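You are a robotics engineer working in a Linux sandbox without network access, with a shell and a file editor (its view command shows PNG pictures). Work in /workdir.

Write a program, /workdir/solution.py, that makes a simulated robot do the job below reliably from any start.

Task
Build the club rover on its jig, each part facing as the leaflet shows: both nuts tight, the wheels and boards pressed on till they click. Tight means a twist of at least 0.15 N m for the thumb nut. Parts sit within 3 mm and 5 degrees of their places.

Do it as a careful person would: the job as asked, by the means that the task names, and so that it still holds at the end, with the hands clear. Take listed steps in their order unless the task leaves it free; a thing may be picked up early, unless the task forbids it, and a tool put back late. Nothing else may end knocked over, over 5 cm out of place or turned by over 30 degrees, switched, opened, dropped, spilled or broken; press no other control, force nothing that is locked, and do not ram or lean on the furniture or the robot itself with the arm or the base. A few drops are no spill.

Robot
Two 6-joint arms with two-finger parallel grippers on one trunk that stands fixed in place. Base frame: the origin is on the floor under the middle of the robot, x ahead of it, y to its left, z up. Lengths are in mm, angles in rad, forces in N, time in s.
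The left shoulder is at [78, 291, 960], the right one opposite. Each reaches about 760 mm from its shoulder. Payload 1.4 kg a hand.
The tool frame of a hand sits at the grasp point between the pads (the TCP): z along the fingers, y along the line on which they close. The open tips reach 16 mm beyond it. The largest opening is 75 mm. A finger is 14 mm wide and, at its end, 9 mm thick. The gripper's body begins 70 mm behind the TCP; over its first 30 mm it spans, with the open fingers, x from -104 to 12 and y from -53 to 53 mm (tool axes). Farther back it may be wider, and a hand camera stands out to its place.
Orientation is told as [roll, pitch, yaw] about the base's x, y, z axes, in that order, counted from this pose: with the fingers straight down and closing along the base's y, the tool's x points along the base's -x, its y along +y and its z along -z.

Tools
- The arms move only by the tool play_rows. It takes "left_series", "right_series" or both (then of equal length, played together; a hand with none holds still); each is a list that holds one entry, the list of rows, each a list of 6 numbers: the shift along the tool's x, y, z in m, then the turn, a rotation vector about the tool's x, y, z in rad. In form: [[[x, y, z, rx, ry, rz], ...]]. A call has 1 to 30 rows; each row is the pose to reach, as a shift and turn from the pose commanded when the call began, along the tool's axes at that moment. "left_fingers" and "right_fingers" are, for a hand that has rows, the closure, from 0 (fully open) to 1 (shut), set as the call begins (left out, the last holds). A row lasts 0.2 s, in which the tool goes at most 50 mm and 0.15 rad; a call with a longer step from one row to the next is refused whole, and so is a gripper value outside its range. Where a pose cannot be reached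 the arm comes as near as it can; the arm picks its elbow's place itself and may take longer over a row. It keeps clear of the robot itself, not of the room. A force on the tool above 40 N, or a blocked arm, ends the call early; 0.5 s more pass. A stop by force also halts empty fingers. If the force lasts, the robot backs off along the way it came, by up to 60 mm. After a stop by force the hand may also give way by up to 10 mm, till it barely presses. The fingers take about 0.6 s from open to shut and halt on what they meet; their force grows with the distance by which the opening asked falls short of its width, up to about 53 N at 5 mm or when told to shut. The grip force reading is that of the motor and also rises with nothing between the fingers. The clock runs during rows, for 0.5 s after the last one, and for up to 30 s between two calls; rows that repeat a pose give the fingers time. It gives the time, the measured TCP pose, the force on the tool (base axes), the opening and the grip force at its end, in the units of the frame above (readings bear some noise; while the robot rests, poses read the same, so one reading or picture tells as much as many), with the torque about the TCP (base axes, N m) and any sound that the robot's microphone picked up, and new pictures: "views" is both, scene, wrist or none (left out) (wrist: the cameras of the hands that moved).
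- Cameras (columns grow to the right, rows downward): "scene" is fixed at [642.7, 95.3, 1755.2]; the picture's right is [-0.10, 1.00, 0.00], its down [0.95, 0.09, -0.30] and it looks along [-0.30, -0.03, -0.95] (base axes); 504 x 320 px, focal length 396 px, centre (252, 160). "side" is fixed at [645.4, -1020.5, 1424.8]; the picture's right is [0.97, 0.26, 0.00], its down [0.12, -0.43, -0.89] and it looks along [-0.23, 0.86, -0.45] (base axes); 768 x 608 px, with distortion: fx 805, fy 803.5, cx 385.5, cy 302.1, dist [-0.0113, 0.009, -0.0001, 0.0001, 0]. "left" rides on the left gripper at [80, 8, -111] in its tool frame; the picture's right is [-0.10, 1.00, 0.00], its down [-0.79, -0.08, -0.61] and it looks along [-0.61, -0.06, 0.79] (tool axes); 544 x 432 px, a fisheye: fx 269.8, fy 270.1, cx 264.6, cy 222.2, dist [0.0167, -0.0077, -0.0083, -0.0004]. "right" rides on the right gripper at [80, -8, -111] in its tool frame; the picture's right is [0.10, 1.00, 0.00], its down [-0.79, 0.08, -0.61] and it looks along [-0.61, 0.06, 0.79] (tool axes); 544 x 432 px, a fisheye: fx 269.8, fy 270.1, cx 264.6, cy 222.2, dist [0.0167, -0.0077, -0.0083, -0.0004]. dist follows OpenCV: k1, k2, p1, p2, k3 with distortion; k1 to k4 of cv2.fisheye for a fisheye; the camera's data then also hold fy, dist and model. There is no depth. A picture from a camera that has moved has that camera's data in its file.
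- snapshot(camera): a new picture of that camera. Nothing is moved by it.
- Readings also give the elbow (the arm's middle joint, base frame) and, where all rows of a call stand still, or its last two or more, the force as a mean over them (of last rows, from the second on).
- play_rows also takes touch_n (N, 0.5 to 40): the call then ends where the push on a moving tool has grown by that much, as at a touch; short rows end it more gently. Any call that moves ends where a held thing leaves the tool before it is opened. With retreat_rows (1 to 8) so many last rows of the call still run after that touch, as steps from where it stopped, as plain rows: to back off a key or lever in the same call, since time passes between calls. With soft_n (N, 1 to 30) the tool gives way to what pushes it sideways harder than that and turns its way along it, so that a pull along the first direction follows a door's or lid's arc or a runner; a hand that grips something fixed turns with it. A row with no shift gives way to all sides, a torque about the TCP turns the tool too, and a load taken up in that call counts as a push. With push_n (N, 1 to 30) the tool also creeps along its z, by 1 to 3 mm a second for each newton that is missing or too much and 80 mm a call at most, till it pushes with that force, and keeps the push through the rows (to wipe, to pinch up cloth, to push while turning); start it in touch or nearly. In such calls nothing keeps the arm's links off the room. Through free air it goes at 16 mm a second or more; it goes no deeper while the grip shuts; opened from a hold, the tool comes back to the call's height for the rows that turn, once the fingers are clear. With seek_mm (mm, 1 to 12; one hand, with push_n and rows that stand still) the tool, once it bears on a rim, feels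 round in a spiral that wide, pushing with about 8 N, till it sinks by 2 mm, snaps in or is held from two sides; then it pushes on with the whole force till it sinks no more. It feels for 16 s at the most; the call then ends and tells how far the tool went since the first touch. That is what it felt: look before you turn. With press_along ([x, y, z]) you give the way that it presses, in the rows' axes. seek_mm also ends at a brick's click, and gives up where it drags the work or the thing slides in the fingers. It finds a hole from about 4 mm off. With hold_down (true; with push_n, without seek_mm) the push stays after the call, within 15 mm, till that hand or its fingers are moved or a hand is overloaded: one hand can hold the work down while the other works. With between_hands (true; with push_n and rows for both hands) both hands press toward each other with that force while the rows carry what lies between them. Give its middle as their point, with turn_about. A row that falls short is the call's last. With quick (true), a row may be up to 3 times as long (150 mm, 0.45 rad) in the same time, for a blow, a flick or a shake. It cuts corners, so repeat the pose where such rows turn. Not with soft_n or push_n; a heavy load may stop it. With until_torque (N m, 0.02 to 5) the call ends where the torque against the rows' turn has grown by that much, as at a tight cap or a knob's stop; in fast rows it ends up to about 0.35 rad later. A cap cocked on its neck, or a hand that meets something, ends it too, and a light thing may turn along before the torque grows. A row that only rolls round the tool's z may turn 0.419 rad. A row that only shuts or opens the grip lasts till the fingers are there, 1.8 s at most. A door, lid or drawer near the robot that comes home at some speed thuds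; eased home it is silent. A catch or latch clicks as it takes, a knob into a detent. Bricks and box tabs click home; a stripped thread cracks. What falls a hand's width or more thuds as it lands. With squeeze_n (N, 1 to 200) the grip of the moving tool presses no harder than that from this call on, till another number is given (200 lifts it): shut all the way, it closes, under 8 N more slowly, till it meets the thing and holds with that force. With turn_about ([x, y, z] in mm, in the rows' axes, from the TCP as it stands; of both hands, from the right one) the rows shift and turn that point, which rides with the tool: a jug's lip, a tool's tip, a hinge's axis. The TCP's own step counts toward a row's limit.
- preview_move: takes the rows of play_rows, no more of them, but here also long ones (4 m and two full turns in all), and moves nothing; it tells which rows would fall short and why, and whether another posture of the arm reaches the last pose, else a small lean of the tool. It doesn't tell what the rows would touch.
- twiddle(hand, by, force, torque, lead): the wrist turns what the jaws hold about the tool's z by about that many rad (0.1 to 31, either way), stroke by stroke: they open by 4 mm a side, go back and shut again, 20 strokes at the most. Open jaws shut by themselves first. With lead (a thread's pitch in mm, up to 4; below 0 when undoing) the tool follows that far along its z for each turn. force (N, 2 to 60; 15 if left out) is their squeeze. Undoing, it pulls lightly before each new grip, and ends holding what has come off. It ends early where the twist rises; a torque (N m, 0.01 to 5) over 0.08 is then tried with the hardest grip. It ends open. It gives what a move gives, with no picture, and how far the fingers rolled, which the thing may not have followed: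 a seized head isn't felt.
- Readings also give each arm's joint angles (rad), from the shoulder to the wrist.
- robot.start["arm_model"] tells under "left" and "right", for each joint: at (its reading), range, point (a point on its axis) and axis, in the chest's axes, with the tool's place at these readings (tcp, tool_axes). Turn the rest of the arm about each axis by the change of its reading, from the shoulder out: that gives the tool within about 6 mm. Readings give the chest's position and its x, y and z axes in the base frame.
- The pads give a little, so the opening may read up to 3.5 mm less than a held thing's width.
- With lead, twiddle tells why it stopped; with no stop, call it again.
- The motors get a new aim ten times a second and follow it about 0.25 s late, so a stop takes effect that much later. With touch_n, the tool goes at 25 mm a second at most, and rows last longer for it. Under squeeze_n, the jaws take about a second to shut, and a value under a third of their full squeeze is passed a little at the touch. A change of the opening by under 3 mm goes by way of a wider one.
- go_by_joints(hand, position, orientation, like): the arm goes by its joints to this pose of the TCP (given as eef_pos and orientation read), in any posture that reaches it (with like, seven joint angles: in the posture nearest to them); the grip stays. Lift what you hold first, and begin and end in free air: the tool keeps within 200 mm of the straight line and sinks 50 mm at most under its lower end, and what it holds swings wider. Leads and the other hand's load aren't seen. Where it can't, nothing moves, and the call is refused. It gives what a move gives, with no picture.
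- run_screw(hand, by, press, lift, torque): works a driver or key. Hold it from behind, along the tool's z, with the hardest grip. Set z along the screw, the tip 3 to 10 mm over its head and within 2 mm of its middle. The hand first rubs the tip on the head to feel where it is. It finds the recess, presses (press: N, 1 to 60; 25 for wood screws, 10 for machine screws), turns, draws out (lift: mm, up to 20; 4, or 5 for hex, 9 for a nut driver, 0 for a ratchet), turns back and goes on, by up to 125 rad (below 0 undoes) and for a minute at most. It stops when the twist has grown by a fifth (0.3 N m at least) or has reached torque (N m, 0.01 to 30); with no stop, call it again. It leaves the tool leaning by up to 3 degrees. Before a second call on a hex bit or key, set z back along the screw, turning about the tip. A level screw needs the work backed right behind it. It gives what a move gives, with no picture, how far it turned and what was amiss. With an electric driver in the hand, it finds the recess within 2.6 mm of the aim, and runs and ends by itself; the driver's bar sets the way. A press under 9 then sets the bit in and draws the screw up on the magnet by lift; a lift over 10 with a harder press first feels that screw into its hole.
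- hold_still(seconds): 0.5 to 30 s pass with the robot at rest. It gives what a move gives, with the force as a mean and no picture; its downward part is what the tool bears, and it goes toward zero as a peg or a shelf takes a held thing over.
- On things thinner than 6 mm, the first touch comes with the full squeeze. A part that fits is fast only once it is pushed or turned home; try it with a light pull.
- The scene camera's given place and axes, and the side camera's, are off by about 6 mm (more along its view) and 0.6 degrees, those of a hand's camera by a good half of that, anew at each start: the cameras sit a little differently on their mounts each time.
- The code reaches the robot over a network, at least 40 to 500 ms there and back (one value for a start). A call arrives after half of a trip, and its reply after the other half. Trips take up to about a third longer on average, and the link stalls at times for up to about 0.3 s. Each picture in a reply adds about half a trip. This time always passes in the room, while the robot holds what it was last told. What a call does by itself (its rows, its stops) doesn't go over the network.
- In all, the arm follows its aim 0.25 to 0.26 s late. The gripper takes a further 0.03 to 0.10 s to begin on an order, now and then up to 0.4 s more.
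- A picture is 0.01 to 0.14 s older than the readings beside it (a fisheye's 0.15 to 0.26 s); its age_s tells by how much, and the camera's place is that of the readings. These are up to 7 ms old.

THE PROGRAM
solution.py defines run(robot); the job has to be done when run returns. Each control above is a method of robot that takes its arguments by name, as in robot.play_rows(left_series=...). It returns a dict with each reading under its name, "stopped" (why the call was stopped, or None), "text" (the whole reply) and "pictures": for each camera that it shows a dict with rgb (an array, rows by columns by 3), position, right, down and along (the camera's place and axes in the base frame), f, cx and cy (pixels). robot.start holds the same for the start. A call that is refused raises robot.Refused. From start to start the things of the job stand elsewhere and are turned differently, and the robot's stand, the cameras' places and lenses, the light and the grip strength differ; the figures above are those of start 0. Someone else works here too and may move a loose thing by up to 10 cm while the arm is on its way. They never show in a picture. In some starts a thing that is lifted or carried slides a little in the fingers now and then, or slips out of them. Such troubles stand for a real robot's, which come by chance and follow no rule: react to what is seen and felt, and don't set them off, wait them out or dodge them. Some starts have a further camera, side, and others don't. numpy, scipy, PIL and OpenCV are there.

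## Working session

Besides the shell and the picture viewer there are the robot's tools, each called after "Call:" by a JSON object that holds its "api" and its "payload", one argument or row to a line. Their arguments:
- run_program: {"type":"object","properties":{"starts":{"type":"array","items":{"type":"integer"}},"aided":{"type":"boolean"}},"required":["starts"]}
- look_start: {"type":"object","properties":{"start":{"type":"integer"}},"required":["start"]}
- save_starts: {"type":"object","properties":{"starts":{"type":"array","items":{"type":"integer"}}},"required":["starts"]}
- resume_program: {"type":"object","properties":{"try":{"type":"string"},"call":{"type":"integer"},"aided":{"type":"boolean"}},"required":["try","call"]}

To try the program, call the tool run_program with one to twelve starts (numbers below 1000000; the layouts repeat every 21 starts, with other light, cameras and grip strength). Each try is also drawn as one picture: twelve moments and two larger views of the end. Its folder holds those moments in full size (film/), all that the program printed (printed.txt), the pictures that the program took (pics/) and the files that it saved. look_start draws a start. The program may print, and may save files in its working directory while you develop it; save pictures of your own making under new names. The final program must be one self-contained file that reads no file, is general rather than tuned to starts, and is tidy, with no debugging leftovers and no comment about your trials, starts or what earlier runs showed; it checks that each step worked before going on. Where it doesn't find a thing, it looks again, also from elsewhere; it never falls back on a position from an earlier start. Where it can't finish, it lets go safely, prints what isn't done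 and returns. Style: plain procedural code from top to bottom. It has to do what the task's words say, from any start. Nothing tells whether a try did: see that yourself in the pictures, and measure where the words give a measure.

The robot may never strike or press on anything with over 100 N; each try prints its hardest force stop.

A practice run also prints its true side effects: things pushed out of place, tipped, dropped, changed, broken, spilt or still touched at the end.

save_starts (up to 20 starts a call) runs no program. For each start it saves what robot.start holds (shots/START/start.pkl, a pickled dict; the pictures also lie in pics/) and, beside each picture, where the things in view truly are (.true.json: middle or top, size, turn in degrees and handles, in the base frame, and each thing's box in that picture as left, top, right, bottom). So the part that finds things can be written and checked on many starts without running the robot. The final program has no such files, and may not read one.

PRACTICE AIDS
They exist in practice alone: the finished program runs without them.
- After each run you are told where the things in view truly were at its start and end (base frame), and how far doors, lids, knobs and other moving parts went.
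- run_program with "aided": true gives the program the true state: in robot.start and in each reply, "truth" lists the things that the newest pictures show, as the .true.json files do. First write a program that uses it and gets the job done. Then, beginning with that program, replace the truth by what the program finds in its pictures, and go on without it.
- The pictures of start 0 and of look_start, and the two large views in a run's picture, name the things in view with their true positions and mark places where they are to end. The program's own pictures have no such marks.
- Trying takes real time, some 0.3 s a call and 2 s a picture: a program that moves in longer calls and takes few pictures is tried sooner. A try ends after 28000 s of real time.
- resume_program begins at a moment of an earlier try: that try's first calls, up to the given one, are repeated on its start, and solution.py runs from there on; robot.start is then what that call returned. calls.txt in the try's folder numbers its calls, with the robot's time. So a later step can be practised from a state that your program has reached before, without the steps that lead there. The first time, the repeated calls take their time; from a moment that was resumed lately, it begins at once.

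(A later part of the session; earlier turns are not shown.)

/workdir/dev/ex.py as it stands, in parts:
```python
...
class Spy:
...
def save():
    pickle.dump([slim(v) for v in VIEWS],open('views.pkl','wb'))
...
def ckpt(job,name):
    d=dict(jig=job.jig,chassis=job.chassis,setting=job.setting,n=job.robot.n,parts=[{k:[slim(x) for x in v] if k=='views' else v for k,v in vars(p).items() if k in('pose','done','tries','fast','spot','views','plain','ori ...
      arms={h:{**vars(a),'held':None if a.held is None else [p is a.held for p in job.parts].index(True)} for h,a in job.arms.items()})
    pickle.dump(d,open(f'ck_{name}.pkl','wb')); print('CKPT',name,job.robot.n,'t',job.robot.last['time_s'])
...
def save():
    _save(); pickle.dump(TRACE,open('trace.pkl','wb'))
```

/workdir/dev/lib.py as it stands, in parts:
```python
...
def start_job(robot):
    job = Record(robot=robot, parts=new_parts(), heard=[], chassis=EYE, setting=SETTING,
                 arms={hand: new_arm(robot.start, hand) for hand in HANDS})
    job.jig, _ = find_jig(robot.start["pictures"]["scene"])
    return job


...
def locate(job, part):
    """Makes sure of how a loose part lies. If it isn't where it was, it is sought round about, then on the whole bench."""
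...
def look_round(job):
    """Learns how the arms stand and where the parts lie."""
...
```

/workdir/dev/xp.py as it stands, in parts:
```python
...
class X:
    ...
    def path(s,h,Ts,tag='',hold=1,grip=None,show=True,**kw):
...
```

```bash
cat > /workdir/solution.py <<'E'
import sys; sys.path.insert(0,'/workdir/dev')
from ex import *
def run(robot):
    import io, contextlib, traceback
    with open('log.txt','w') as f, contextlib.redirect_stdout(f):
        job=start_job(Spy(robot))
        try:
            look_round(job); ckpt(job,'0')
            for p in job.parts:
                try: locate(job,p)
                except Trouble as e: print(e)
        except Exception: traceback.print_exc(file=sys.stdout)
        ckpt(job,'L'); save()
E
```

```text
(no output)
```

Call:
{"api": "run_program", "payload": {
  "starts": [210,211,213,214,215,216,218,219,220,223,224,225]
}}

```text
start 210: the program ran to its end; ended at 120 s after 48 calls; force stops 0; side effects: none; picture: runs/039_start210/film.png
truly, at the start (base frame, mm): battery holder middle [312.0, 62.0, 760.0], turned 10.0 degrees; gear motor middle [293.0, 203.0, 761.0], turned 131.0 degrees; gear motor middle [514.0, -18.0, 761.0], turned 139.0 degrees; motor clamp middle [216.0, 273.0, 762.0], turned -45.0 degrees; thumb nut middle [383.0, 204.0, 757.0], turned 180.0 degrees; thumb nut middle [276.0, 371.0, 757.0], turned -17.0 degrees; drive wheel middle [389.0, 304.0, 778.0], turned -135.0 degrees; drive wheel middle [615.0, 77.0, 778.0], turned 45.0 degrees; controller board middle [506.0, -144.0, 756.0], turned -137.0 degrees; line sensor middle [405.0, -60.0, 750.0], turned 138.0 degrees; sonar module middle [641.0, -141.0, 758.0], turned 148.0 degrees; rover chassis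 middle [456.0, 145.0, 787.0], turned -45.0 degrees; green work board middle [450.0, 139.0, 757.0], turned -45.0 degrees; red banana plug middle [255.0, 481.0, 746.0], turned 139.0 degrees; rover leaflet middle [629.0, 374.0, 873.0], turned -52.0 degrees; red banana plug middle [226.0, 509.0, 746.0], turned 162.0 degrees
truly, at the end (base frame, mm): battery holder middle [312.0, 62.0, 760.0], turned 10.0 degrees; gear motor middle [293.0, 203.0, 761.0], turned 131.0 degrees; gear motor middle [514.0, -18.0, 761.0], turned 139.0 degrees; motor clamp middle [216.0, 273.0, 762.0], turned -45.0 degrees; thumb nut middle [383.0, 204.0, 757.0], turned 180.0 degrees; thumb nut middle [276.0, 371.0, 757.0], turned -17.0 degrees; drive wheel middle [389.0, 304.0, 778.0], turned -135.0 degrees; drive wheel middle [615.0, 77.0, 778.0], turned 45.0 degrees; controller board middle [506.0, -144.0, 756.0], turned -137.0 degrees; line sensor middle [405.0, -60.0, 750.0], turned 138.0 degrees; sonar module middle [641.0, -141.0, 758.0], turned 148.0 degrees; green work board middle [450.0, 139.0, 757.0], turned -45.0 degrees; rover chassis middle [456.0, 145.0, 787.0], turned -45.0 degrees; red banana plug middle [226.0, 509.0, 746.0], turned 162.0 degrees; yellow banana plug middle [209.0, 526.0, 746.0], turned -50.0 degrees; red banana plug middle [255.0, 481.0, 746.0], turned 139.0 degrees

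start 211: the program ran to its end; ended at 122 s after 46 calls; force stops 0; side effects: none; picture: runs/039_start211/film.png
truly, at the start (base frame, mm): battery holder middle [313.0, 343.0, 760.0], turned 0.0 degrees; gear motor middle [401.0, 286.0, 761.0], turned 86.0 degrees; gear motor middle [400.0, -27.0, 761.0], turned 94.0 degrees; motor clamp middle [396.0, 390.0, 762.0], turned -90.0 degrees; thumb nut middle [636.0, 361.0, 747.0], turned -44.0 degrees; thumb nut middle [360.0, 199.0, 757.0], turned 57.0 degrees; drive wheel middle [540.0, 290.0, 778.0], turned 180.0 degrees; drive wheel middle [540.0, -30.0, 778.0], turned 0.0 degrees; controller board middle [612.0, -106.0, 762.0], turned 90.0 degrees; line sensor middle [290.0, 134.0, 751.0], turned 107.0 degrees; sonar module middle [581.0, -219.0, 758.0], turned -62.0 degrees; rover chassis middle [475.0, 130.0, 787.0], turned -90.0 degrees; green work board middle [466.0, 130.0, 757.0], turned -90.0 degrees; knurled nut middle [569.0, -295.0, 757.0], turned 180.0 degrees; rover leaflet middle [761.0, 130.0, 873.0], turned -90.0 degrees
truly, at the end (base frame, mm): battery holder middle [313.0, 343.0, 760.0], turned 0.0 degrees; gear motor middle [401.0, 286.0, 761.0], turned 86.0 degrees; gear motor middle [400.0, -27.0, 761.0], turned 94.0 degrees; motor clamp middle [396.0, 390.0, 762.0], turned -90.0 degrees; thumb nut middle [636.0, 361.0, 747.0], turned -44.0 degrees; thumb nut middle [360.0, 199.0, 757.0], turned 57.0 degrees; drive wheel middle [540.0, 290.0, 778.0], turned 180.0 degrees; drive wheel middle [540.0, -30.0, 778.0], turned 0.0 degrees; controller board middle [612.0, -106.0, 762.0], turned 90.0 degrees; line sensor middle [290.0, 134.0, 751.0], turned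 107.0 degrees; sonar module middle [581.0, -219.0, 758.0], turned -62.0 degrees; rover chassis middle [475.0, 130.0, 787.0], turned -90.0 degrees; green work board middle [466.0, 130.0, 757.0], turned -90.0 degrees; rover leaflet middle [761.0, 130.0, 873.0], turned -90.0 degrees; red banana plug middle [570.0, 510.0, 746.0], turned 94.0 degrees

start 213: the program ran to its end; ended at 134 s after 47 calls; force stops 0; side effects: none; picture: runs/039_start213/film.png
truly, at the start (base frame, mm): battery holder middle [512.0, 205.0, 760.0], turned 107.0 degrees; gear motor middle [556.0, 132.0, 761.0], turned 41.0 degrees; gear motor middle [335.0, -90.0, 761.0], turned 48.0 degrees; motor clamp middle [626.0, 208.0, 762.0], turned -135.0 degrees; thumb nut middle [655.0, 296.0, 757.0], turned -50.0 degrees; thumb nut middle [744.0, 226.0, 757.0], turned -60.0 degrees; drive wheel middle [657.0, 36.0, 778.0], turned 135.0 degrees; drive wheel middle [431.0, -191.0, 778.0], turned -45.0 degrees; controller board middle [274.0, -35.0, 756.0], turned 120.0 degrees; line sensor middle [493.0, -227.0, 762.0], turned -141.0 degrees; sonar module middle [449.0, -333.0, 747.0], turned -117.0 degrees; rover chassis middle [499.0, -32.0, 787.0], turned -135.0 degrees; green work board middle [492.0, -25.0, 757.0], turned -135.0 degrees; knurled nut middle [264.0, -399.0, 757.0], turned 135.0 degrees; rover leaflet middle [715.0, -206.0, 873.0], turned -138.0 degrees
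truly, at the end (base frame, mm): battery holder middle [512.0, 205.0, 760.0], turned 107.0 degrees; gear motor middle [556.0, 132.0, 761.0], turned 41.0 degrees; gear motor middle [335.0, -90.0, 761.0], turned 48.0 degrees; motor clamp middle [626.0, 208.0, 762.0], turned -135.0 degrees; thumb nut middle [655.0, 296.0, 757.0], turned -50.0 degrees; thumb nut middle [744.0, 226.0, 757.0], turned -60.0 degrees; drive wheel middle [657.0, 36.0, 778.0], turned 135.0 degrees; drive wheel middle [431.0, -191.0, 778.0], turned -45.0 degrees; controller board middle [274.0, -35.0, 756.0], turned 120.0 degrees; line sensor middle [493.0, -227.0, 762.0], turned -141.0 degrees; sonar module middle [449.0, -333.0, 747.0], turned -117.0 degrees; knurled nut middle [264.0, -399.0, 757.0], turned 135.0 degrees; green work board middle [492.0, -25.0, 757.0], turned -135.0 degrees; rover chassis middle [499.0, -32.0, 787.0], turned -135.0 degrees; repair board middle [351.0, -570.0, 745.0], turned -45.0 degrees; class computer middle [284.0, -552.0, 777.0], turned -45.0 degrees

start 214: the program ran to its end; ended at 144 s after 48 calls; force stops 0; side effects: none; picture: runs/039_start214/film.png
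truly, at the start (base frame, mm): battery holder middle [513.0, 68.0, 760.0], turned -48.0 degrees; gear motor middle [486.0, 132.0, 761.0], turned 36.0 degrees; gear motor middle [264.0, -90.0, 761.0], turned 53.0 degrees; motor clamp middle [556.0, 208.0, 762.0], turned -135.0 degrees; thumb nut middle [448.0, 239.0, 747.0], turned 104.0 degrees; thumb nut middle [576.0, -70.0, 757.0], turned 77.0 degrees; drive wheel middle [587.0, 36.0, 778.0], turned 135.0 degrees; drive wheel middle [360.0, -191.0, 778.0], turned -45.0 degrees; controller board middle [538.0, -112.0, 762.0], turned 59.0 degrees; line sensor middle [194.0, -252.0, 762.0], turned -17.0 degrees; sonar module middle [287.0, 17.0, 758.0], turned -113.0 degrees; rover chassis middle [428.0, -32.0, 787.0], turned -135.0 degrees; green work board middle [421.0, -25.0, 757.0], turned -135.0 degrees; knurled nut middle [194.0, -399.0, 757.0], turned 135.0 degrees; rover leaflet middle [566.0, -304.0, 873.0], turned -138.0 degrees
truly, at the end (base frame, mm): battery holder middle [513.0, 68.0, 760.0], turned -48.0 degrees; gear motor middle [486.0, 132.0, 761.0], turned 36.0 degrees; gear motor middle [264.0, -90.0, 761.0], turned 53.0 degrees; motor clamp middle [556.0, 208.0, 762.0], turned -135.0 degrees; thumb nut middle [448.0, 239.0, 747.0], turned 104.0 degrees; thumb nut middle [576.0, -70.0, 757.0], turned 77.0 degrees; drive wheel middle [587.0, 36.0, 778.0], turned 135.0 degrees; drive wheel middle [360.0, -191.0, 778.0], turned -45.0 degrees; controller board middle [538.0, -112.0, 762.0], turned 59.0 degrees; line sensor middle [194.0, -252.0, 762.0], turned -17.0 degrees; sonar module middle [287.0, 17.0, 758.0], turned -113.0 degrees; knurled nut middle [194.0, -399.0, 757.0], turned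 135.0 degrees; class computer middle [213.0, -552.0, 777.0], turned -45.0 degrees; repair board middle [280.0, -570.0, 745.0], turned -45.0 degrees; rover leaflet middle [566.0, -304.0, 873.0], turned -138.0 degrees; rover chassis middle [428.0, -32.0, 787.0], turned -135.0 degrees

start 215: the program ran to its end; ended at 113 s after 42 calls; force stops 0; side effects: none; picture: runs/039_start215/film.png
truly, at the start (base frame, mm): battery holder middle [567.0, 204.0, 760.0], turned -41.0 degrees; gear motor middle [451.0, 36.0, 761.0], turned 83.0 degrees; gear motor middle [450.0, -277.0, 761.0], turned 96.0 degrees; motor clamp middle [446.0, 140.0, 762.0], turned -90.0 degrees; thumb nut middle [684.0, 161.0, 749.0], turned -41.0 degrees; thumb nut middle [377.0, 182.0, 757.0], turned -153.0 degrees; drive wheel middle [590.0, 40.0, 778.0], turned 180.0 degrees; drive wheel middle [589.0, -280.0, 778.0], turned 0.0 degrees; controller board middle [364.0, -209.0, 762.0], turned -48.0 degrees; line sensor middle [676.0, -430.0, 762.0], turned -94.0 degrees; sonar module middle [496.0, -459.0, 758.0], turned 158.0 degrees; rover chassis middle [525.0, -120.0, 787.0], turned -90.0 degrees; green work board middle [516.0, -120.0, 757.0], turned -90.0 degrees; black banana plug middle [620.0, 428.0, 746.0], turned 91.0 degrees; black banana plug middle [620.0, 388.0, 746.0], turned 112.0 degrees; yellow banana plug middle [620.0, 364.0, 746.0], turned 91.0 degrees
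truly, at the end (base frame, mm): battery holder middle [567.0, 204.0, 760.0], turned -41.0 degrees; gear motor middle [451.0, 36.0, 761.0], turned 83.0 degrees; gear motor middle [450.0, -277.0, 761.0], turned 96.0 degrees; motor clamp middle [446.0, 140.0, 762.0], turned -90.0 degrees; thumb nut middle [684.0, 161.0, 749.0], turned -41.0 degrees; thumb nut middle [377.0, 182.0, 757.0], turned -153.0 degrees; drive wheel middle [590.0, 40.0, 778.0], turned 180.0 degrees; drive wheel middle [589.0, -280.0, 778.0], turned 0.0 degrees; controller board middle [364.0, -209.0, 762.0], turned -48.0 degrees; line sensor middle [676.0, -430.0, 762.0], turned -94.0 degrees; sonar module middle [496.0, -459.0, 758.0], turned 158.0 degrees; red banana plug middle [620.0, 260.0, 746.0], turned 94.0 degrees; red patch lead middle [770.0, 280.0, 742.0]; red banana plug middle [620.0, 300.0, 746.0], turned 117.0 degrees; yellow banana plug middle [620.0, 324.0, 746.0], turned -95.0 degrees; rover leaflet middle [796.0, -126.0, 873.0], turned -92.0 degrees

start 216: the program ran to its end; ended at 137 s after 57 calls; force stops 0; side effects: none; picture: runs/039_start216/film.png
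truly, at the start (base frame, mm): battery holder middle [554.0, 268.0, 757.0], turned -10.0 degrees; gear motor middle [556.0, 132.0, 761.0], turned 39.0 degrees; gear motor middle [335.0, -90.0, 761.0], turned 50.0 degrees; motor clamp middle [626.0, 208.0, 762.0], turned -135.0 degrees; thumb nut middle [619.0, 95.0, 757.0], turned 94.0 degrees; thumb nut middle [774.0, 225.0, 747.0], turned 104.0 degrees; drive wheel middle [657.0, 36.0, 778.0], turned 135.0 degrees; drive wheel middle [431.0, -191.0, 778.0], turned -45.0 degrees; controller board middle [259.0, -43.0, 756.0], turned -28.0 degrees; line sensor middle [377.0, -339.0, 762.0], turned -21.0 degrees; sonar module middle [474.0, -152.0, 758.0], turned 38.0 degrees; rover chassis middle [499.0, -32.0, 787.0], turned -135.0 degrees; green work board middle [492.0, -25.0, 757.0], turned -135.0 degrees; knurled nut middle [264.0, -399.0, 757.0], turned 135.0 degrees; rover leaflet middle [669.0, -257.0, 873.0], turned -133.0 degrees
truly, at the end (base frame, mm): battery holder middle [554.0, 268.0, 757.0], turned -10.0 degrees; gear motor middle [556.0, 132.0, 761.0], turned 39.0 degrees; gear motor middle [335.0, -90.0, 761.0], turned 50.0 degrees; motor clamp middle [626.0, 208.0, 762.0], turned -135.0 degrees; thumb nut middle [619.0, 95.0, 757.0], turned 94.0 degrees; thumb nut middle [774.0, 225.0, 747.0], turned 104.0 degrees; drive wheel middle [657.0, 36.0, 778.0], turned 135.0 degrees; drive wheel middle [431.0, -191.0, 778.0], turned -45.0 degrees; controller board middle [259.0, -43.0, 756.0], turned -28.0 degrees; line sensor middle [377.0, -339.0, 762.0], turned -21.0 degrees; sonar module middle [474.0, -152.0, 758.0], turned 38.0 degrees; rover chassis middle [499.0, -32.0, 787.0], turned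 -135.0 degrees; green work board middle [492.0, -25.0, 757.0], turned -135.0 degrees; rover leaflet middle [669.0, -257.0, 873.0], turned -133.0 degrees; knurled nut middle [264.0, -399.0, 757.0], turned 135.0 degrees

start 218: the program ran to its end; ended at 110 s after 43 calls; force stops 0; side effects: none; picture: runs/039_start218/film.png
truly, at the start (base frame, mm): battery holder middle [580.0, 316.0, 760.0], turned 104.0 degrees; gear motor middle [451.0, 136.0, 761.0], turned 82.0 degrees; gear motor middle [450.0, -177.0, 761.0], turned 98.0 degrees; motor clamp middle [446.0, 240.0, 762.0], turned -90.0 degrees; thumb nut middle [569.0, 190.0, 757.0], turned 106.0 degrees; thumb nut middle [351.0, -31.0, 749.0], turned 53.0 degrees; drive wheel middle [590.0, 140.0, 778.0], turned 180.0 degrees; drive wheel middle [590.0, -180.0, 778.0], turned 0.0 degrees; controller board middle [475.0, -347.0, 766.0], turned -1.0 degrees; line sensor middle [333.0, -285.0, 754.0], turned -103.0 degrees; sonar module middle [689.0, -141.0, 748.0], turned 93.0 degrees; rover chassis middle [525.0, -20.0, 787.0], turned -90.0 degrees; green work board middle [516.0, -20.0, 757.0], turned -90.0 degrees; yellow banana plug middle [620.0, 464.0, 746.0], turned 91.0 degrees; black banana plug middle [620.0, 488.0, 746.0], turned 112.0 degrees; yellow banana plug middle [620.0, 424.0, 746.0], turned -95.0 degrees
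truly, at the end (base frame, mm): battery holder middle [580.0, 316.0, 760.0], turned 104.0 degrees; gear motor middle [451.0, 136.0, 761.0], turned 82.0 degrees; gear motor middle [450.0, -177.0, 761.0], turned 98.0 degrees; motor clamp middle [446.0, 240.0, 762.0], turned -90.0 degrees; thumb nut middle [569.0, 190.0, 757.0], turned 106.0 degrees; thumb nut middle [351.0, -31.0, 749.0], turned 53.0 degrees; drive wheel middle [590.0, 140.0, 778.0], turned 180.0 degrees; drive wheel middle [590.0, -180.0, 778.0], turned 0.0 degrees; controller board middle [475.0, -347.0, 766.0], turned -1.0 degrees; line sensor middle [333.0, -285.0, 754.0], turned -103.0 degrees; sonar module middle [689.0, -141.0, 748.0], turned 93.0 degrees; rover chassis middle [525.0, -20.0, 787.0], turned -90.0 degrees; green work board middle [516.0, -20.0, 757.0], turned -90.0 degrees; knurled nut middle [619.0, -445.0, 757.0], turned 180.0 degrees; class computer middle [741.0, -540.0, 777.0], turned 0.0 degrees; repair board middle [801.0, -505.0, 745.0], turned 0.0 degrees

start 219: the program ran to its end; ended at 110 s after 42 calls; force stops 0; side effects: none; picture: runs/039_start219/film.png
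truly, at the start (base frame, mm): battery holder middle [389.0, 327.0, 760.0], turned -82.0 degrees; gear motor middle [451.0, 237.0, 761.0], turned 84.0 degrees; gear motor middle [451.0, -77.0, 761.0], turned 96.0 degrees; motor clamp middle [446.0, 340.0, 762.0], turned -90.0 degrees; thumb nut middle [630.0, 336.0, 757.0], turned -175.0 degrees; thumb nut middle [572.0, 408.0, 757.0], turned -152.0 degrees; drive wheel middle [590.0, 240.0, 778.0], turned 180.0 degrees; drive wheel middle [590.0, -80.0, 778.0], turned 0.0 degrees; controller board middle [478.0, -257.0, 762.0], turned -166.0 degrees; line sensor middle [341.0, 87.0, 751.0], turned 74.0 degrees; sonar module middle [656.0, 5.0, 758.0], turned 124.0 degrees; knurled nut middle [619.0, -345.0, 757.0], turned -180.0 degrees
truly, at the end (base frame, mm): battery holder middle [389.0, 327.0, 760.0], turned -82.0 degrees; gear motor middle [451.0, 237.0, 761.0], turned 84.0 degrees; gear motor middle [451.0, -77.0, 761.0], turned 96.0 degrees; motor clamp middle [446.0, 340.0, 762.0], turned -90.0 degrees; thumb nut middle [630.0, 336.0, 757.0], turned -175.0 degrees; thumb nut middle [572.0, 408.0, 757.0], turned -152.0 degrees; drive wheel middle [590.0, 240.0, 778.0], turned 180.0 degrees; drive wheel middle [590.0, -80.0, 778.0], turned 0.0 degrees; controller board middle [478.0, -257.0, 762.0], turned -166.0 degrees; line sensor middle [341.0, 87.0, 751.0], turned 74.0 degrees; sonar module middle [656.0, 5.0, 758.0], turned 124.0 degrees; rover chassis middle [525.0, 80.0, 787.0], turned -90.0 degrees; green work board middle [516.0, 80.0, 757.0], turned -90.0 degrees; rover leaflet middle [802.0, 23.0, 873.0], turned -87.0 degrees

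start 220: the program ran to its end; ended at 143 s after 46 calls; force stops 0; side effects: none; picture: runs/039_start220/film.png
truly, at the start (base frame, mm): battery holder middle [569.0, 304.0, 760.0], turned 42.0 degrees; gear motor middle [451.0, 136.0, 761.0], turned 83.0 degrees; gear motor middle [450.0, -177.0, 761.0], turned 96.0 degrees; motor clamp middle [446.0, 240.0, 762.0], turned -90.0 degrees; thumb nut middle [388.0, 189.0, 757.0], turned -32.0 degrees; thumb nut middle [549.0, 93.0, 757.0], turned -81.0 degrees; drive wheel middle [590.0, 140.0, 778.0], turned 180.0 degrees; drive wheel middle [590.0, -180.0, 778.0], turned 0.0 degrees; controller board middle [669.0, -209.0, 756.0], turned 155.0 degrees; line sensor middle [374.0, -274.0, 762.0], turned 4.0 degrees; sonar module middle [496.0, -361.0, 758.0], turned -55.0 degrees; yellow banana plug middle [620.0, 464.0, 746.0], turned 91.0 degrees; black banana plug middle [620.0, 488.0, 746.0], turned 112.0 degrees; yellow banana plug middle [620.0, 424.0, 746.0], turned -95.0 degrees; red banana plug middle [620.0, 400.0, 746.0], turned 117.0 degrees; black banana plug middle [620.0, 528.0, 746.0], turned 91.0 degrees
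truly, at the end (base frame, mm): battery holder middle [569.0, 304.0, 760.0], turned 42.0 degrees; gear motor middle [451.0, 136.0, 761.0], turned 83.0 degrees; gear motor middle [450.0, -177.0, 761.0], turned 96.0 degrees; motor clamp middle [446.0, 240.0, 762.0], turned -90.0 degrees; thumb nut middle [388.0, 189.0, 757.0], turned -32.0 degrees; thumb nut middle [549.0, 93.0, 757.0], turned -81.0 degrees; drive wheel middle [590.0, 140.0, 778.0], turned 180.0 degrees; drive wheel middle [590.0, -180.0, 778.0], turned 0.0 degrees; controller board middle [669.0, -209.0, 756.0], turned 155.0 degrees; line sensor middle [374.0, -274.0, 762.0], turned 4.0 degrees; sonar module middle [496.0, -361.0, 758.0], turned -55.0 degrees; knurled nut middle [619.0, -445.0, 757.0], turned 180.0 degrees; rover chassis middle [525.0, -20.0, 787.0], turned -90.0 degrees; class computer middle [741.0, -540.0, 777.0], turned 0.0 degrees; red banana plug middle [620.0, 360.0, 746.0], turned 94.0 degrees; red banana plug middle [620.0, 400.0, 746.0], turned 117.0 degrees

start 223: the program ran to its end; ended at 110 s after 43 calls; force stops 0; side effects: none; picture: runs/039_start223/film.png
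truly, at the start (base frame, mm): battery holder middle [355.0, 348.0, 758.0], turned 108.0 degrees; gear motor middle [451.0, 236.0, 761.0], turned 85.0 degrees; gear motor middle [450.0, -77.0, 761.0], turned 94.0 degrees; motor clamp middle [446.0, 340.0, 762.0], turned -90.0 degrees; thumb nut middle [493.0, 466.0, 747.0], turned 164.0 degrees; thumb nut middle [383.0, 173.0, 757.0], turned 158.0 degrees; drive wheel middle [590.0, 240.0, 778.0], turned 180.0 degrees; drive wheel middle [590.0, -80.0, 778.0], turned 0.0 degrees; controller board middle [655.0, -26.0, 762.0], turned 10.0 degrees; line sensor middle [521.0, -266.0, 762.0], turned 27.0 degrees; sonar module middle [659.0, 65.0, 758.0], turned 117.0 degrees; rover chassis middle [525.0, 80.0, 787.0], turned -90.0 degrees; knurled nut middle [619.0, -345.0, 757.0], turned 180.0 degrees; green work board middle [516.0, 80.0, 757.0], turned -90.0 degrees
truly, at the end (base frame, mm): battery holder middle [355.0, 348.0, 758.0], turned 108.0 degrees; gear motor middle [451.0, 236.0, 761.0], turned 85.0 degrees; gear motor middle [450.0, -77.0, 761.0], turned 94.0 degrees; motor clamp middle [446.0, 340.0, 762.0], turned -90.0 degrees; thumb nut middle [493.0, 466.0, 747.0], turned 164.0 degrees; thumb nut middle [383.0, 173.0, 757.0], turned 158.0 degrees; drive wheel middle [590.0, 240.0, 778.0], turned 180.0 degrees; drive wheel middle [590.0, -80.0, 778.0], turned 0.0 degrees; controller board middle [655.0, -26.0, 762.0], turned 10.0 degrees; line sensor middle [521.0, -266.0, 762.0], turned 27.0 degrees; sonar module middle [659.0, 65.0, 758.0], turned 117.0 degrees; rover chassis middle [525.0, 80.0, 787.0], turned -90.0 degrees; green work board middle [516.0, 80.0, 757.0], turned -90.0 degrees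; knurled nut middle [619.0, -345.0, 757.0], turned 180.0 degrees; red banana plug middle [620.0, 460.0, 746.0], turned 94.0 degrees; red banana plug middle [620.0, 500.0, 746.0], turned 117.0 degrees

start 224: the program ran to its end; ended at 417 s after 166 calls; force stops 0; side effects: none; picture: runs/039_start224/film.png
truly, at the start (base frame, mm): battery holder middle [381.0, 86.0, 760.0], turned -88.0 degrees; gear motor middle [451.0, 186.0, 761.0], turned 86.0 degrees; gear motor middle [450.0, -127.0, 761.0], turned 94.0 degrees; motor clamp middle [446.0, 290.0, 762.0], turned -90.0 degrees; thumb nut middle [542.0, 368.0, 757.0], turned -65.0 degrees; thumb nut middle [349.0, 35.0, 749.0], turned -113.0 degrees; drive wheel middle [590.0, 190.0, 778.0], turned 180.0 degrees; drive wheel middle [590.0, -130.0, 778.0], turned 0.0 degrees; controller board middle [666.0, -180.0, 756.0], turned -9.0 degrees; line sensor middle [380.0, -266.0, 762.0], turned 75.0 degrees; sonar module middle [421.0, -369.0, 754.0], turned -27.0 degrees; green work board middle [516.0, 30.0, 757.0], turned -90.0 degrees; rover chassis middle [525.0, 30.0, 787.0], turned -90.0 degrees; yellow banana plug middle [620.0, 474.0, 746.0], turned -95.0 degrees; red banana plug middle [620.0, 450.0, 746.0], turned 117.0 degrees; yellow banana plug middle [620.0, 514.0, 746.0], turned 91.0 degrees
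truly, at the end (base frame, mm): battery holder middle [381.0, 86.0, 760.0], turned -88.0 degrees; gear motor middle [451.0, 186.0, 761.0], turned 86.0 degrees; gear motor middle [450.0, -127.0, 761.0], turned 94.0 degrees; motor clamp middle [446.0, 290.0, 762.0], turned -90.0 degrees; thumb nut middle [542.0, 368.0, 757.0], turned -65.0 degrees; thumb nut middle [349.0, 35.0, 749.0], turned -113.0 degrees; drive wheel middle [590.0, 190.0, 778.0], turned 180.0 degrees; drive wheel middle [590.0, -130.0, 778.0], turned 0.0 degrees; controller board middle [666.0, -180.0, 756.0], turned -9.0 degrees; line sensor middle [380.0, -266.0, 762.0], turned 75.0 degrees; sonar module middle [421.0, -369.0, 754.0], turned -27.0 degrees; knurled nut middle [619.0, -395.0, 757.0], turned 180.0 degrees; green work board middle [516.0, 30.0, 757.0], turned -90.0 degrees; rover chassis middle [525.0, 30.0, 787.0], turned -90.0 degrees; rover leaflet middle [811.0, 20.0, 873.0], turned -92.0 degrees; class computer middle [741.0, -490.0, 777.0], turned 0.0 degrees

start 225: the program ran to its end; ended at 143 s after 47 calls; force stops 0; side effects: none; picture: runs/039_start225/film.png
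truly, at the start (base frame, mm): battery holder middle [320.0, 44.0, 759.0], turned -56.0 degrees; gear motor middle [363.0, 132.0, 761.0], turned 131.0 degrees; gear motor middle [585.0, -89.0, 761.0], turned 138.0 degrees; motor clamp middle [287.0, 202.0, 762.0], turned -45.0 degrees; thumb nut middle [501.0, 325.0, 749.0], turned 6.0 degrees; thumb nut middle [250.0, 319.0, 749.0], turned -90.0 degrees; drive wheel middle [459.0, 233.0, 778.0], turned -135.0 degrees; drive wheel middle [686.0, 7.0, 778.0], turned 45.0 degrees; controller board middle [527.0, -163.0, 756.0], turned 84.0 degrees; line sensor middle [455.0, -54.0, 762.0], turned -67.0 degrees; sonar module middle [601.0, -5.0, 758.0], turned -122.0 degrees; red banana plug middle [325.0, 410.0, 746.0], turned 139.0 degrees; rover chassis middle [527.0, 74.0, 787.0], turned -45.0 degrees; red banana plug middle [297.0, 438.0, 746.0], turned 162.0 degrees; yellow banana plug middle [280.0, 455.0, 746.0], turned -50.0 degrees; green work board middle [520.0, 68.0, 757.0], turned -45.0 degrees
truly, at the end (base frame, mm): battery holder middle [320.0, 44.0, 759.0], turned -56.0 degrees; gear motor middle [363.0, 132.0, 761.0], turned 131.0 degrees; gear motor middle [585.0, -89.0, 761.0], turned 138.0 degrees; motor clamp middle [287.0, 202.0, 762.0], turned -45.0 degrees; thumb nut middle [501.0, 325.0, 749.0], turned 6.0 degrees; thumb nut middle [250.0, 319.0, 749.0], turned -90.0 degrees; drive wheel middle [459.0, 233.0, 778.0], turned -135.0 degrees; drive wheel middle [686.0, 7.0, 778.0], turned 45.0 degrees; controller board middle [527.0, -163.0, 756.0], turned 84.0 degrees; line sensor middle [455.0, -54.0, 762.0], turned -67.0 degrees; sonar module middle [601.0, -5.0, 758.0], turned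 -122.0 degrees; red banana plug middle [325.0, 410.0, 746.0], turned 139.0 degrees; red banana plug middle [297.0, 438.0, 746.0], turned 162.0 degrees; yellow banana plug middle [280.0, 455.0, 746.0], turned -50.0 degrees; yellow banana plug middle [252.0, 484.0, 746.0], turned 136.0 degrees; black banana plug middle [235.0, 501.0, 746.0], turned 157.0 degrees
```

Call:
{"api": "run_program", "payload": {
  "starts": [226,227,228,229,230,221]
}}

```text
start 226: the program ran to its end; ended at 104 s after 42 calls; force stops 0; side effects: none; picture: runs/040_start226/film.png
truly, at the start (base frame, mm): battery holder middle [667.0, -81.0, 760.0], turned 1.0 degrees; gear motor middle [451.0, 36.0, 761.0], turned 82.0 degrees; gear motor middle [450.0, -277.0, 761.0], turned 97.0 degrees; motor clamp middle [446.0, 140.0, 762.0], turned -90.0 degrees; thumb nut middle [480.0, 252.0, 749.0], turned -9.0 degrees; thumb nut middle [388.0, 200.0, 757.0], turned 164.0 degrees; drive wheel middle [590.0, 40.0, 778.0], turned 180.0 degrees; drive wheel middle [589.0, -280.0, 778.0], turned 0.0 degrees; controller board middle [498.0, -480.0, 756.0], turned 117.0 degrees; line sensor middle [387.0, -468.0, 762.0], turned -163.0 degrees; sonar module middle [385.0, -273.0, 758.0], turned 119.0 degrees; rover chassis middle [525.0, -120.0, 787.0], turned -90.0 degrees; green work board middle [516.0, -120.0, 757.0], turned -90.0 degrees; black banana plug middle [620.0, 388.0, 746.0], turned 112.0 degrees; black banana plug middle [620.0, 428.0, 746.0], turned 91.0 degrees; yellow banana plug middle [620.0, 364.0, 746.0], turned 91.0 degrees
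truly, at the end (base frame, mm): battery holder middle [667.0, -81.0, 760.0], turned 1.0 degrees; gear motor middle [451.0, 36.0, 761.0], turned 82.0 degrees; gear motor middle [450.0, -277.0, 761.0], turned 97.0 degrees; motor clamp middle [446.0, 140.0, 762.0], turned -90.0 degrees; thumb nut middle [480.0, 252.0, 749.0], turned -9.0 degrees; thumb nut middle [388.0, 200.0, 757.0], turned 164.0 degrees; drive wheel middle [590.0, 40.0, 778.0], turned 180.0 degrees; drive wheel middle [589.0, -280.0, 778.0], turned 0.0 degrees; controller board middle [498.0, -480.0, 756.0], turned 117.0 degrees; line sensor middle [387.0, -468.0, 762.0], turned -163.0 degrees; sonar module middle [385.0, -273.0, 758.0], turned 119.0 degrees; knurled nut middle [619.0, -545.0, 757.0], turned 180.0 degrees; green work board middle [516.0, -120.0, 757.0], turned -90.0 degrees; red banana plug middle [620.0, 260.0, 746.0], turned 94.0 degrees; rover chassis middle [525.0, -120.0, 787.0], turned -90.0 degrees; red banana plug middle [620.0, 300.0, 746.0], turned 117.0 degrees

start 227: the program ran to its end; ended at 160 s after 52 calls; force stops 0; side effects: none; picture: runs/040_start227/film.png
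truly, at the start (base frame, mm): battery holder middle [728.0, 178.0, 761.0], turned 95.0 degrees; gear motor middle [486.0, 132.0, 761.0], turned 36.0 degrees; gear motor middle [264.0, -90.0, 761.0], turned 53.0 degrees; motor clamp middle [556.0, 208.0, 762.0], turned -135.0 degrees; thumb nut middle [481.0, 49.0, 757.0], turned 172.0 degrees; thumb nut middle [698.0, 13.0, 747.0], turned -151.0 degrees; drive wheel middle [587.0, 36.0, 778.0], turned 135.0 degrees; drive wheel middle [360.0, -191.0, 778.0], turned -45.0 degrees; controller board middle [485.0, -164.0, 762.0], turned 7.0 degrees; line sensor middle [347.0, -322.0, 762.0], turned -4.0 degrees; sonar module middle [292.0, -12.0, 758.0], turned 6.0 degrees; rover chassis middle [428.0, -32.0, 787.0], turned -135.0 degrees; green work board middle [421.0, -25.0, 757.0], turned -135.0 degrees; knurled nut middle [194.0, -399.0, 757.0], turned 135.0 degrees; rover leaflet middle [630.0, -234.0, 873.0], turned -135.0 degrees
truly, at the end (base frame, mm): battery holder middle [728.0, 178.0, 761.0], turned 95.0 degrees; gear motor middle [486.0, 132.0, 761.0], turned 36.0 degrees; gear motor middle [264.0, -90.0, 761.0], turned 53.0 degrees; motor clamp middle [556.0, 208.0, 762.0], turned -135.0 degrees; thumb nut middle [481.0, 49.0, 757.0], turned 172.0 degrees; thumb nut middle [698.0, 13.0, 747.0], turned -151.0 degrees; drive wheel middle [587.0, 36.0, 778.0], turned 135.0 degrees; drive wheel middle [360.0, -191.0, 778.0], turned -45.0 degrees; controller board middle [485.0, -164.0, 762.0], turned 7.0 degrees; line sensor middle [347.0, -322.0, 762.0], turned -4.0 degrees; sonar module middle [292.0, -12.0, 758.0], turned 6.0 degrees; knurled nut middle [194.0, -399.0, 757.0], turned 135.0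 degrees; green work board middle [421.0, -25.0, 757.0], turned -135.0 degrees; rover chassis middle [428.0, -32.0, 787.0], turned -135.0 degrees; rover leaflet middle [630.0, -234.0, 873.0], turned -135.0 degrees; class computer middle [213.0, -552.0, 777.0], turned -45.0 degrees

start 228: the program ran to its end; ended at 122 s after 51 calls; force stops 0; side effects: none; picture: runs/040_start228/film.png
truly, at the start (base frame, mm): battery holder middle [389.0, 196.0, 760.0], turned -84.0 degrees; gear motor middle [451.0, 136.0, 761.0], turned 86.0 degrees; gear motor middle [450.0, -177.0, 761.0], turned 94.0 degrees; motor clamp middle [446.0, 240.0, 762.0], turned -90.0 degrees; thumb nut middle [340.0, 95.0, 747.0], turned 140.0 degrees; thumb nut middle [448.0, 88.0, 757.0], turned -99.0 degrees; drive wheel middle [590.0, 140.0, 778.0], turned 180.0 degrees; drive wheel middle [590.0, -180.0, 778.0], turned 0.0 degrees; controller board middle [661.0, -340.0, 756.0], turned 3.0 degrees; line sensor middle [538.0, -359.0, 762.0], turned -6.0 degrees; sonar module middle [375.0, -345.0, 758.0], turned -26.0 degrees; yellow banana plug middle [620.0, 424.0, 746.0], turned -95.0 degrees; red banana plug middle [620.0, 400.0, 746.0], turned 117.0 degrees; yellow banana plug middle [620.0, 464.0, 746.0], turned 91.0 degrees; black banana plug middle [620.0, 488.0, 746.0], turned 112.0 degrees; red banana plug middle [620.0, 360.0, 746.0], turned 94.0 degrees
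truly, at the end (base frame, mm): battery holder middle [389.0, 196.0, 760.0], turned -84.0 degrees; gear motor middle [451.0, 136.0, 761.0], turned 86.0 degrees; gear motor middle [450.0, -177.0, 761.0], turned 94.0 degrees; motor clamp middle [446.0, 240.0, 762.0], turned -90.0 degrees; thumb nut middle [340.0, 95.0, 747.0], turned 140.0 degrees; thumb nut middle [448.0, 88.0, 757.0], turned -99.0 degrees; drive wheel middle [590.0, 140.0, 778.0], turned 180.0 degrees; drive wheel middle [590.0, -180.0, 778.0], turned 0.0 degrees; controller board middle [661.0, -340.0, 756.0], turned 3.0 degrees; line sensor middle [538.0, -359.0, 762.0], turned -6.0 degrees; sonar module middle [375.0, -345.0, 758.0], turned -26.0 degrees; knurled nut middle [619.0, -445.0, 757.0], turned 180.0 degrees; class computer middle [741.0, -540.0, 777.0], turned 0.0 degrees; repair board middle [801.0, -505.0, 745.0], turned 0.0 degrees; green work board middle [516.0, -20.0, 757.0], turned -90.0 degrees; rover chassis middle [525.0, -20.0, 787.0], turned -90.0 degrees

start 229: the program ran to its end; ended at 110 s after 46 calls; force stops 0; side effects: none; picture: runs/040_start229/film.png
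truly, at the start (base frame, mm): battery holder middle [569.0, 185.0, 760.0], turned -67.0 degrees; gear motor middle [351.0, 336.0, 761.0], turned 80.0 degrees; gear motor middle [351.0, 23.0, 761.0], turned 99.0 degrees; motor clamp middle [346.0, 440.0, 762.0], turned -90.0 degrees; thumb nut middle [430.0, 324.0, 757.0], turned 31.0 degrees; thumb nut middle [384.0, 550.0, 749.0], turned 176.0 degrees; drive wheel middle [490.0, 340.0, 778.0], turned 180.0 degrees; drive wheel middle [490.0, 20.0, 778.0], turned 0.0 degrees; controller board middle [486.0, -80.0, 772.0], turned -90.0 degrees; line sensor middle [311.0, -178.0, 762.0], turned 133.0 degrees; sonar module middle [612.0, -113.0, 748.0], turned 102.0 degrees; rover chassis middle [425.0, 180.0, 787.0], turned -90.0 degrees; green work board middle [416.0, 180.0, 757.0], turned -90.0 degrees; knurled nut middle [519.0, -245.0, 757.0], turned 180.0 degrees; class computer middle [641.0, -340.0, 777.0], turned 0.0 degrees; rover leaflet middle [712.0, 201.0, 873.0], turned -90.0 degrees
truly, at the end (base frame, mm): battery holder middle [569.0, 185.0, 760.0], turned -67.0 degrees; gear motor middle [351.0, 336.0, 761.0], turned 80.0 degrees; gear motor middle [351.0, 23.0, 761.0], turned 99.0 degrees; motor clamp middle [346.0, 440.0, 762.0], turned -90.0 degrees; thumb nut middle [430.0, 324.0, 757.0], turned 31.0 degrees; thumb nut middle [384.0, 550.0, 749.0], turned 176.0 degrees; drive wheel middle [490.0, 340.0, 778.0], turned 180.0 degrees; drive wheel middle [490.0, 20.0, 778.0], turned 0.0 degrees; controller board middle [486.0, -80.0, 772.0], turned -90.0 degrees; line sensor middle [311.0, -178.0, 762.0], turned 133.0 degrees; sonar module middle [612.0, -113.0, 748.0], turned 102.0 degrees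; rover chassis middle [425.0, 180.0, 787.0], turned -90.0 degrees; green work board middle [416.0, 180.0, 757.0], turned -90.0 degrees; knurled nut middle [519.0, -245.0, 757.0], turned 180.0 degrees; rover leaflet middle [712.0, 201.0, 873.0], turned -90.0 degrees; class computer middle [641.0, -340.0, 777.0], turned 0.0 degrees

start 230: the program ran to its end; ended at 125 s after 44 calls; force stops 0; side effects: none; picture: runs/040_start230/film.png
truly, at the start (base frame, mm): battery holder middle [272.0, 105.0, 760.0], turned 123.0 degrees; gear motor middle [363.0, 132.0, 761.0], turned 131.0 degrees; gear motor middle [585.0, -89.0, 761.0], turned 139.0 degrees; motor clamp middle [287.0, 202.0, 762.0], turned -45.0 degrees; thumb nut middle [294.0, 332.0, 757.0], turned -28.0 degrees; thumb nut middle [443.0, 145.0, 757.0], turned 173.0 degrees; drive wheel middle [459.0, 233.0, 778.0], turned -135.0 degrees; drive wheel middle [686.0, 7.0, 778.0], turned 45.0 degrees; controller board middle [769.0, -157.0, 766.0], turned -91.0 degrees; line sensor middle [697.0, -224.0, 762.0], turned -117.0 degrees; sonar module middle [437.0, -2.0, 758.0], turned 169.0 degrees; red banana plug middle [325.0, 410.0, 746.0], turned 139.0 degrees; red banana plug middle [297.0, 438.0, 746.0], turned 162.0 degrees; rover chassis middle [527.0, 74.0, 787.0], turned -45.0 degrees; yellow banana plug middle [280.0, 455.0, 746.0], turned -50.0 degrees; green work board middle [520.0, 68.0, 757.0], turned -45.0 degrees
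truly, at the end (base frame, mm): battery holder middle [272.0, 105.0, 760.0], turned 123.0 degrees; gear motor middle [363.0, 132.0, 761.0], turned 131.0 degrees; gear motor middle [585.0, -89.0, 761.0], turned 139.0 degrees; motor clamp middle [287.0, 202.0, 762.0], turned -45.0 degrees; thumb nut middle [294.0, 332.0, 757.0], turned -28.0 degrees; thumb nut middle [443.0, 145.0, 757.0], turned 173.0 degrees; drive wheel middle [459.0, 233.0, 778.0], turned -135.0 degrees; drive wheel middle [686.0, 7.0, 778.0], turned 45.0 degrees; controller board middle [769.0, -157.0, 766.0], turned -91.0 degrees; line sensor middle [697.0, -224.0, 762.0], turned -117.0 degrees; sonar module middle [437.0, -2.0, 758.0], turned 169.0 degrees; red banana plug middle [325.0, 410.0, 746.0], turned 139.0 degrees; red banana plug middle [297.0, 438.0, 746.0], turned 162.0 degrees; yellow banana plug middle [280.0, 455.0, 746.0], turned -50.0 degrees; yellow banana plug middle [252.0, 484.0, 746.0], turned 136.0 degrees; red patch lead middle [417.0, 530.0, 742.0]

start 221: the program ran to its end; ended at 119 s after 39 calls; force stops 0; side effects: none; picture: runs/040_start221/film.png
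truly, at the start (base frame, mm): battery holder middle [544.0, 262.0, 760.0], turned 85.0 degrees; gear motor middle [451.0, 136.0, 761.0], turned 85.0 degrees; gear motor middle [450.0, -177.0, 761.0], turned 95.0 degrees; motor clamp middle [446.0, 240.0, 762.0], turned -90.0 degrees; thumb nut middle [395.0, 314.0, 757.0], turned 9.0 degrees; thumb nut middle [390.0, 72.0, 757.0], turned 83.0 degrees; drive wheel middle [590.0, 140.0, 778.0], turned 180.0 degrees; drive wheel middle [590.0, -180.0, 778.0], turned 0.0 degrees; controller board middle [537.0, -370.0, 762.0], turned 54.0 degrees; line sensor middle [345.0, -249.0, 752.0], turned -97.0 degrees; sonar module middle [421.0, -313.0, 758.0], turned 86.0 degrees; rover chassis middle [525.0, -20.0, 787.0], turned -90.0 degrees; green work board middle [516.0, -20.0, 757.0], turned -90.0 degrees; knurled nut middle [619.0, -445.0, 757.0], turned 180.0 degrees
truly, at the end (base frame, mm): battery holder middle [544.0, 262.0, 760.0], turned 85.0 degrees; gear motor middle [451.0, 136.0, 761.0], turned 85.0 degrees; gear motor middle [450.0, -177.0, 761.0], turned 95.0 degrees; motor clamp middle [446.0, 240.0, 762.0], turned -90.0 degrees; thumb nut middle [395.0, 314.0, 757.0], turned 9.0 degrees; thumb nut middle [390.0, 72.0, 757.0], turned 83.0 degrees; drive wheel middle [590.0, 140.0, 778.0], turned 180.0 degrees; drive wheel middle [590.0, -180.0, 778.0], turned 0.0 degrees; controller board middle [537.0, -370.0, 762.0], turned 54.0 degrees; line sensor middle [345.0, -249.0, 752.0], turned -97.0 degrees; sonar module middle [421.0, -313.0, 758.0], turned 86.0 degrees; rover chassis middle [525.0, -20.0, 787.0], turned -90.0 degrees; green work board middle [516.0, -20.0, 757.0], turned -90.0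 degrees; red banana plug middle [620.0, 360.0, 746.0], turned 94.0 degrees; red banana plug middle [620.0, 400.0, 746.0], turned 117.0 degrees; rover leaflet middle [800.0, -29.0, 873.0], turned -88.0 degrees
```

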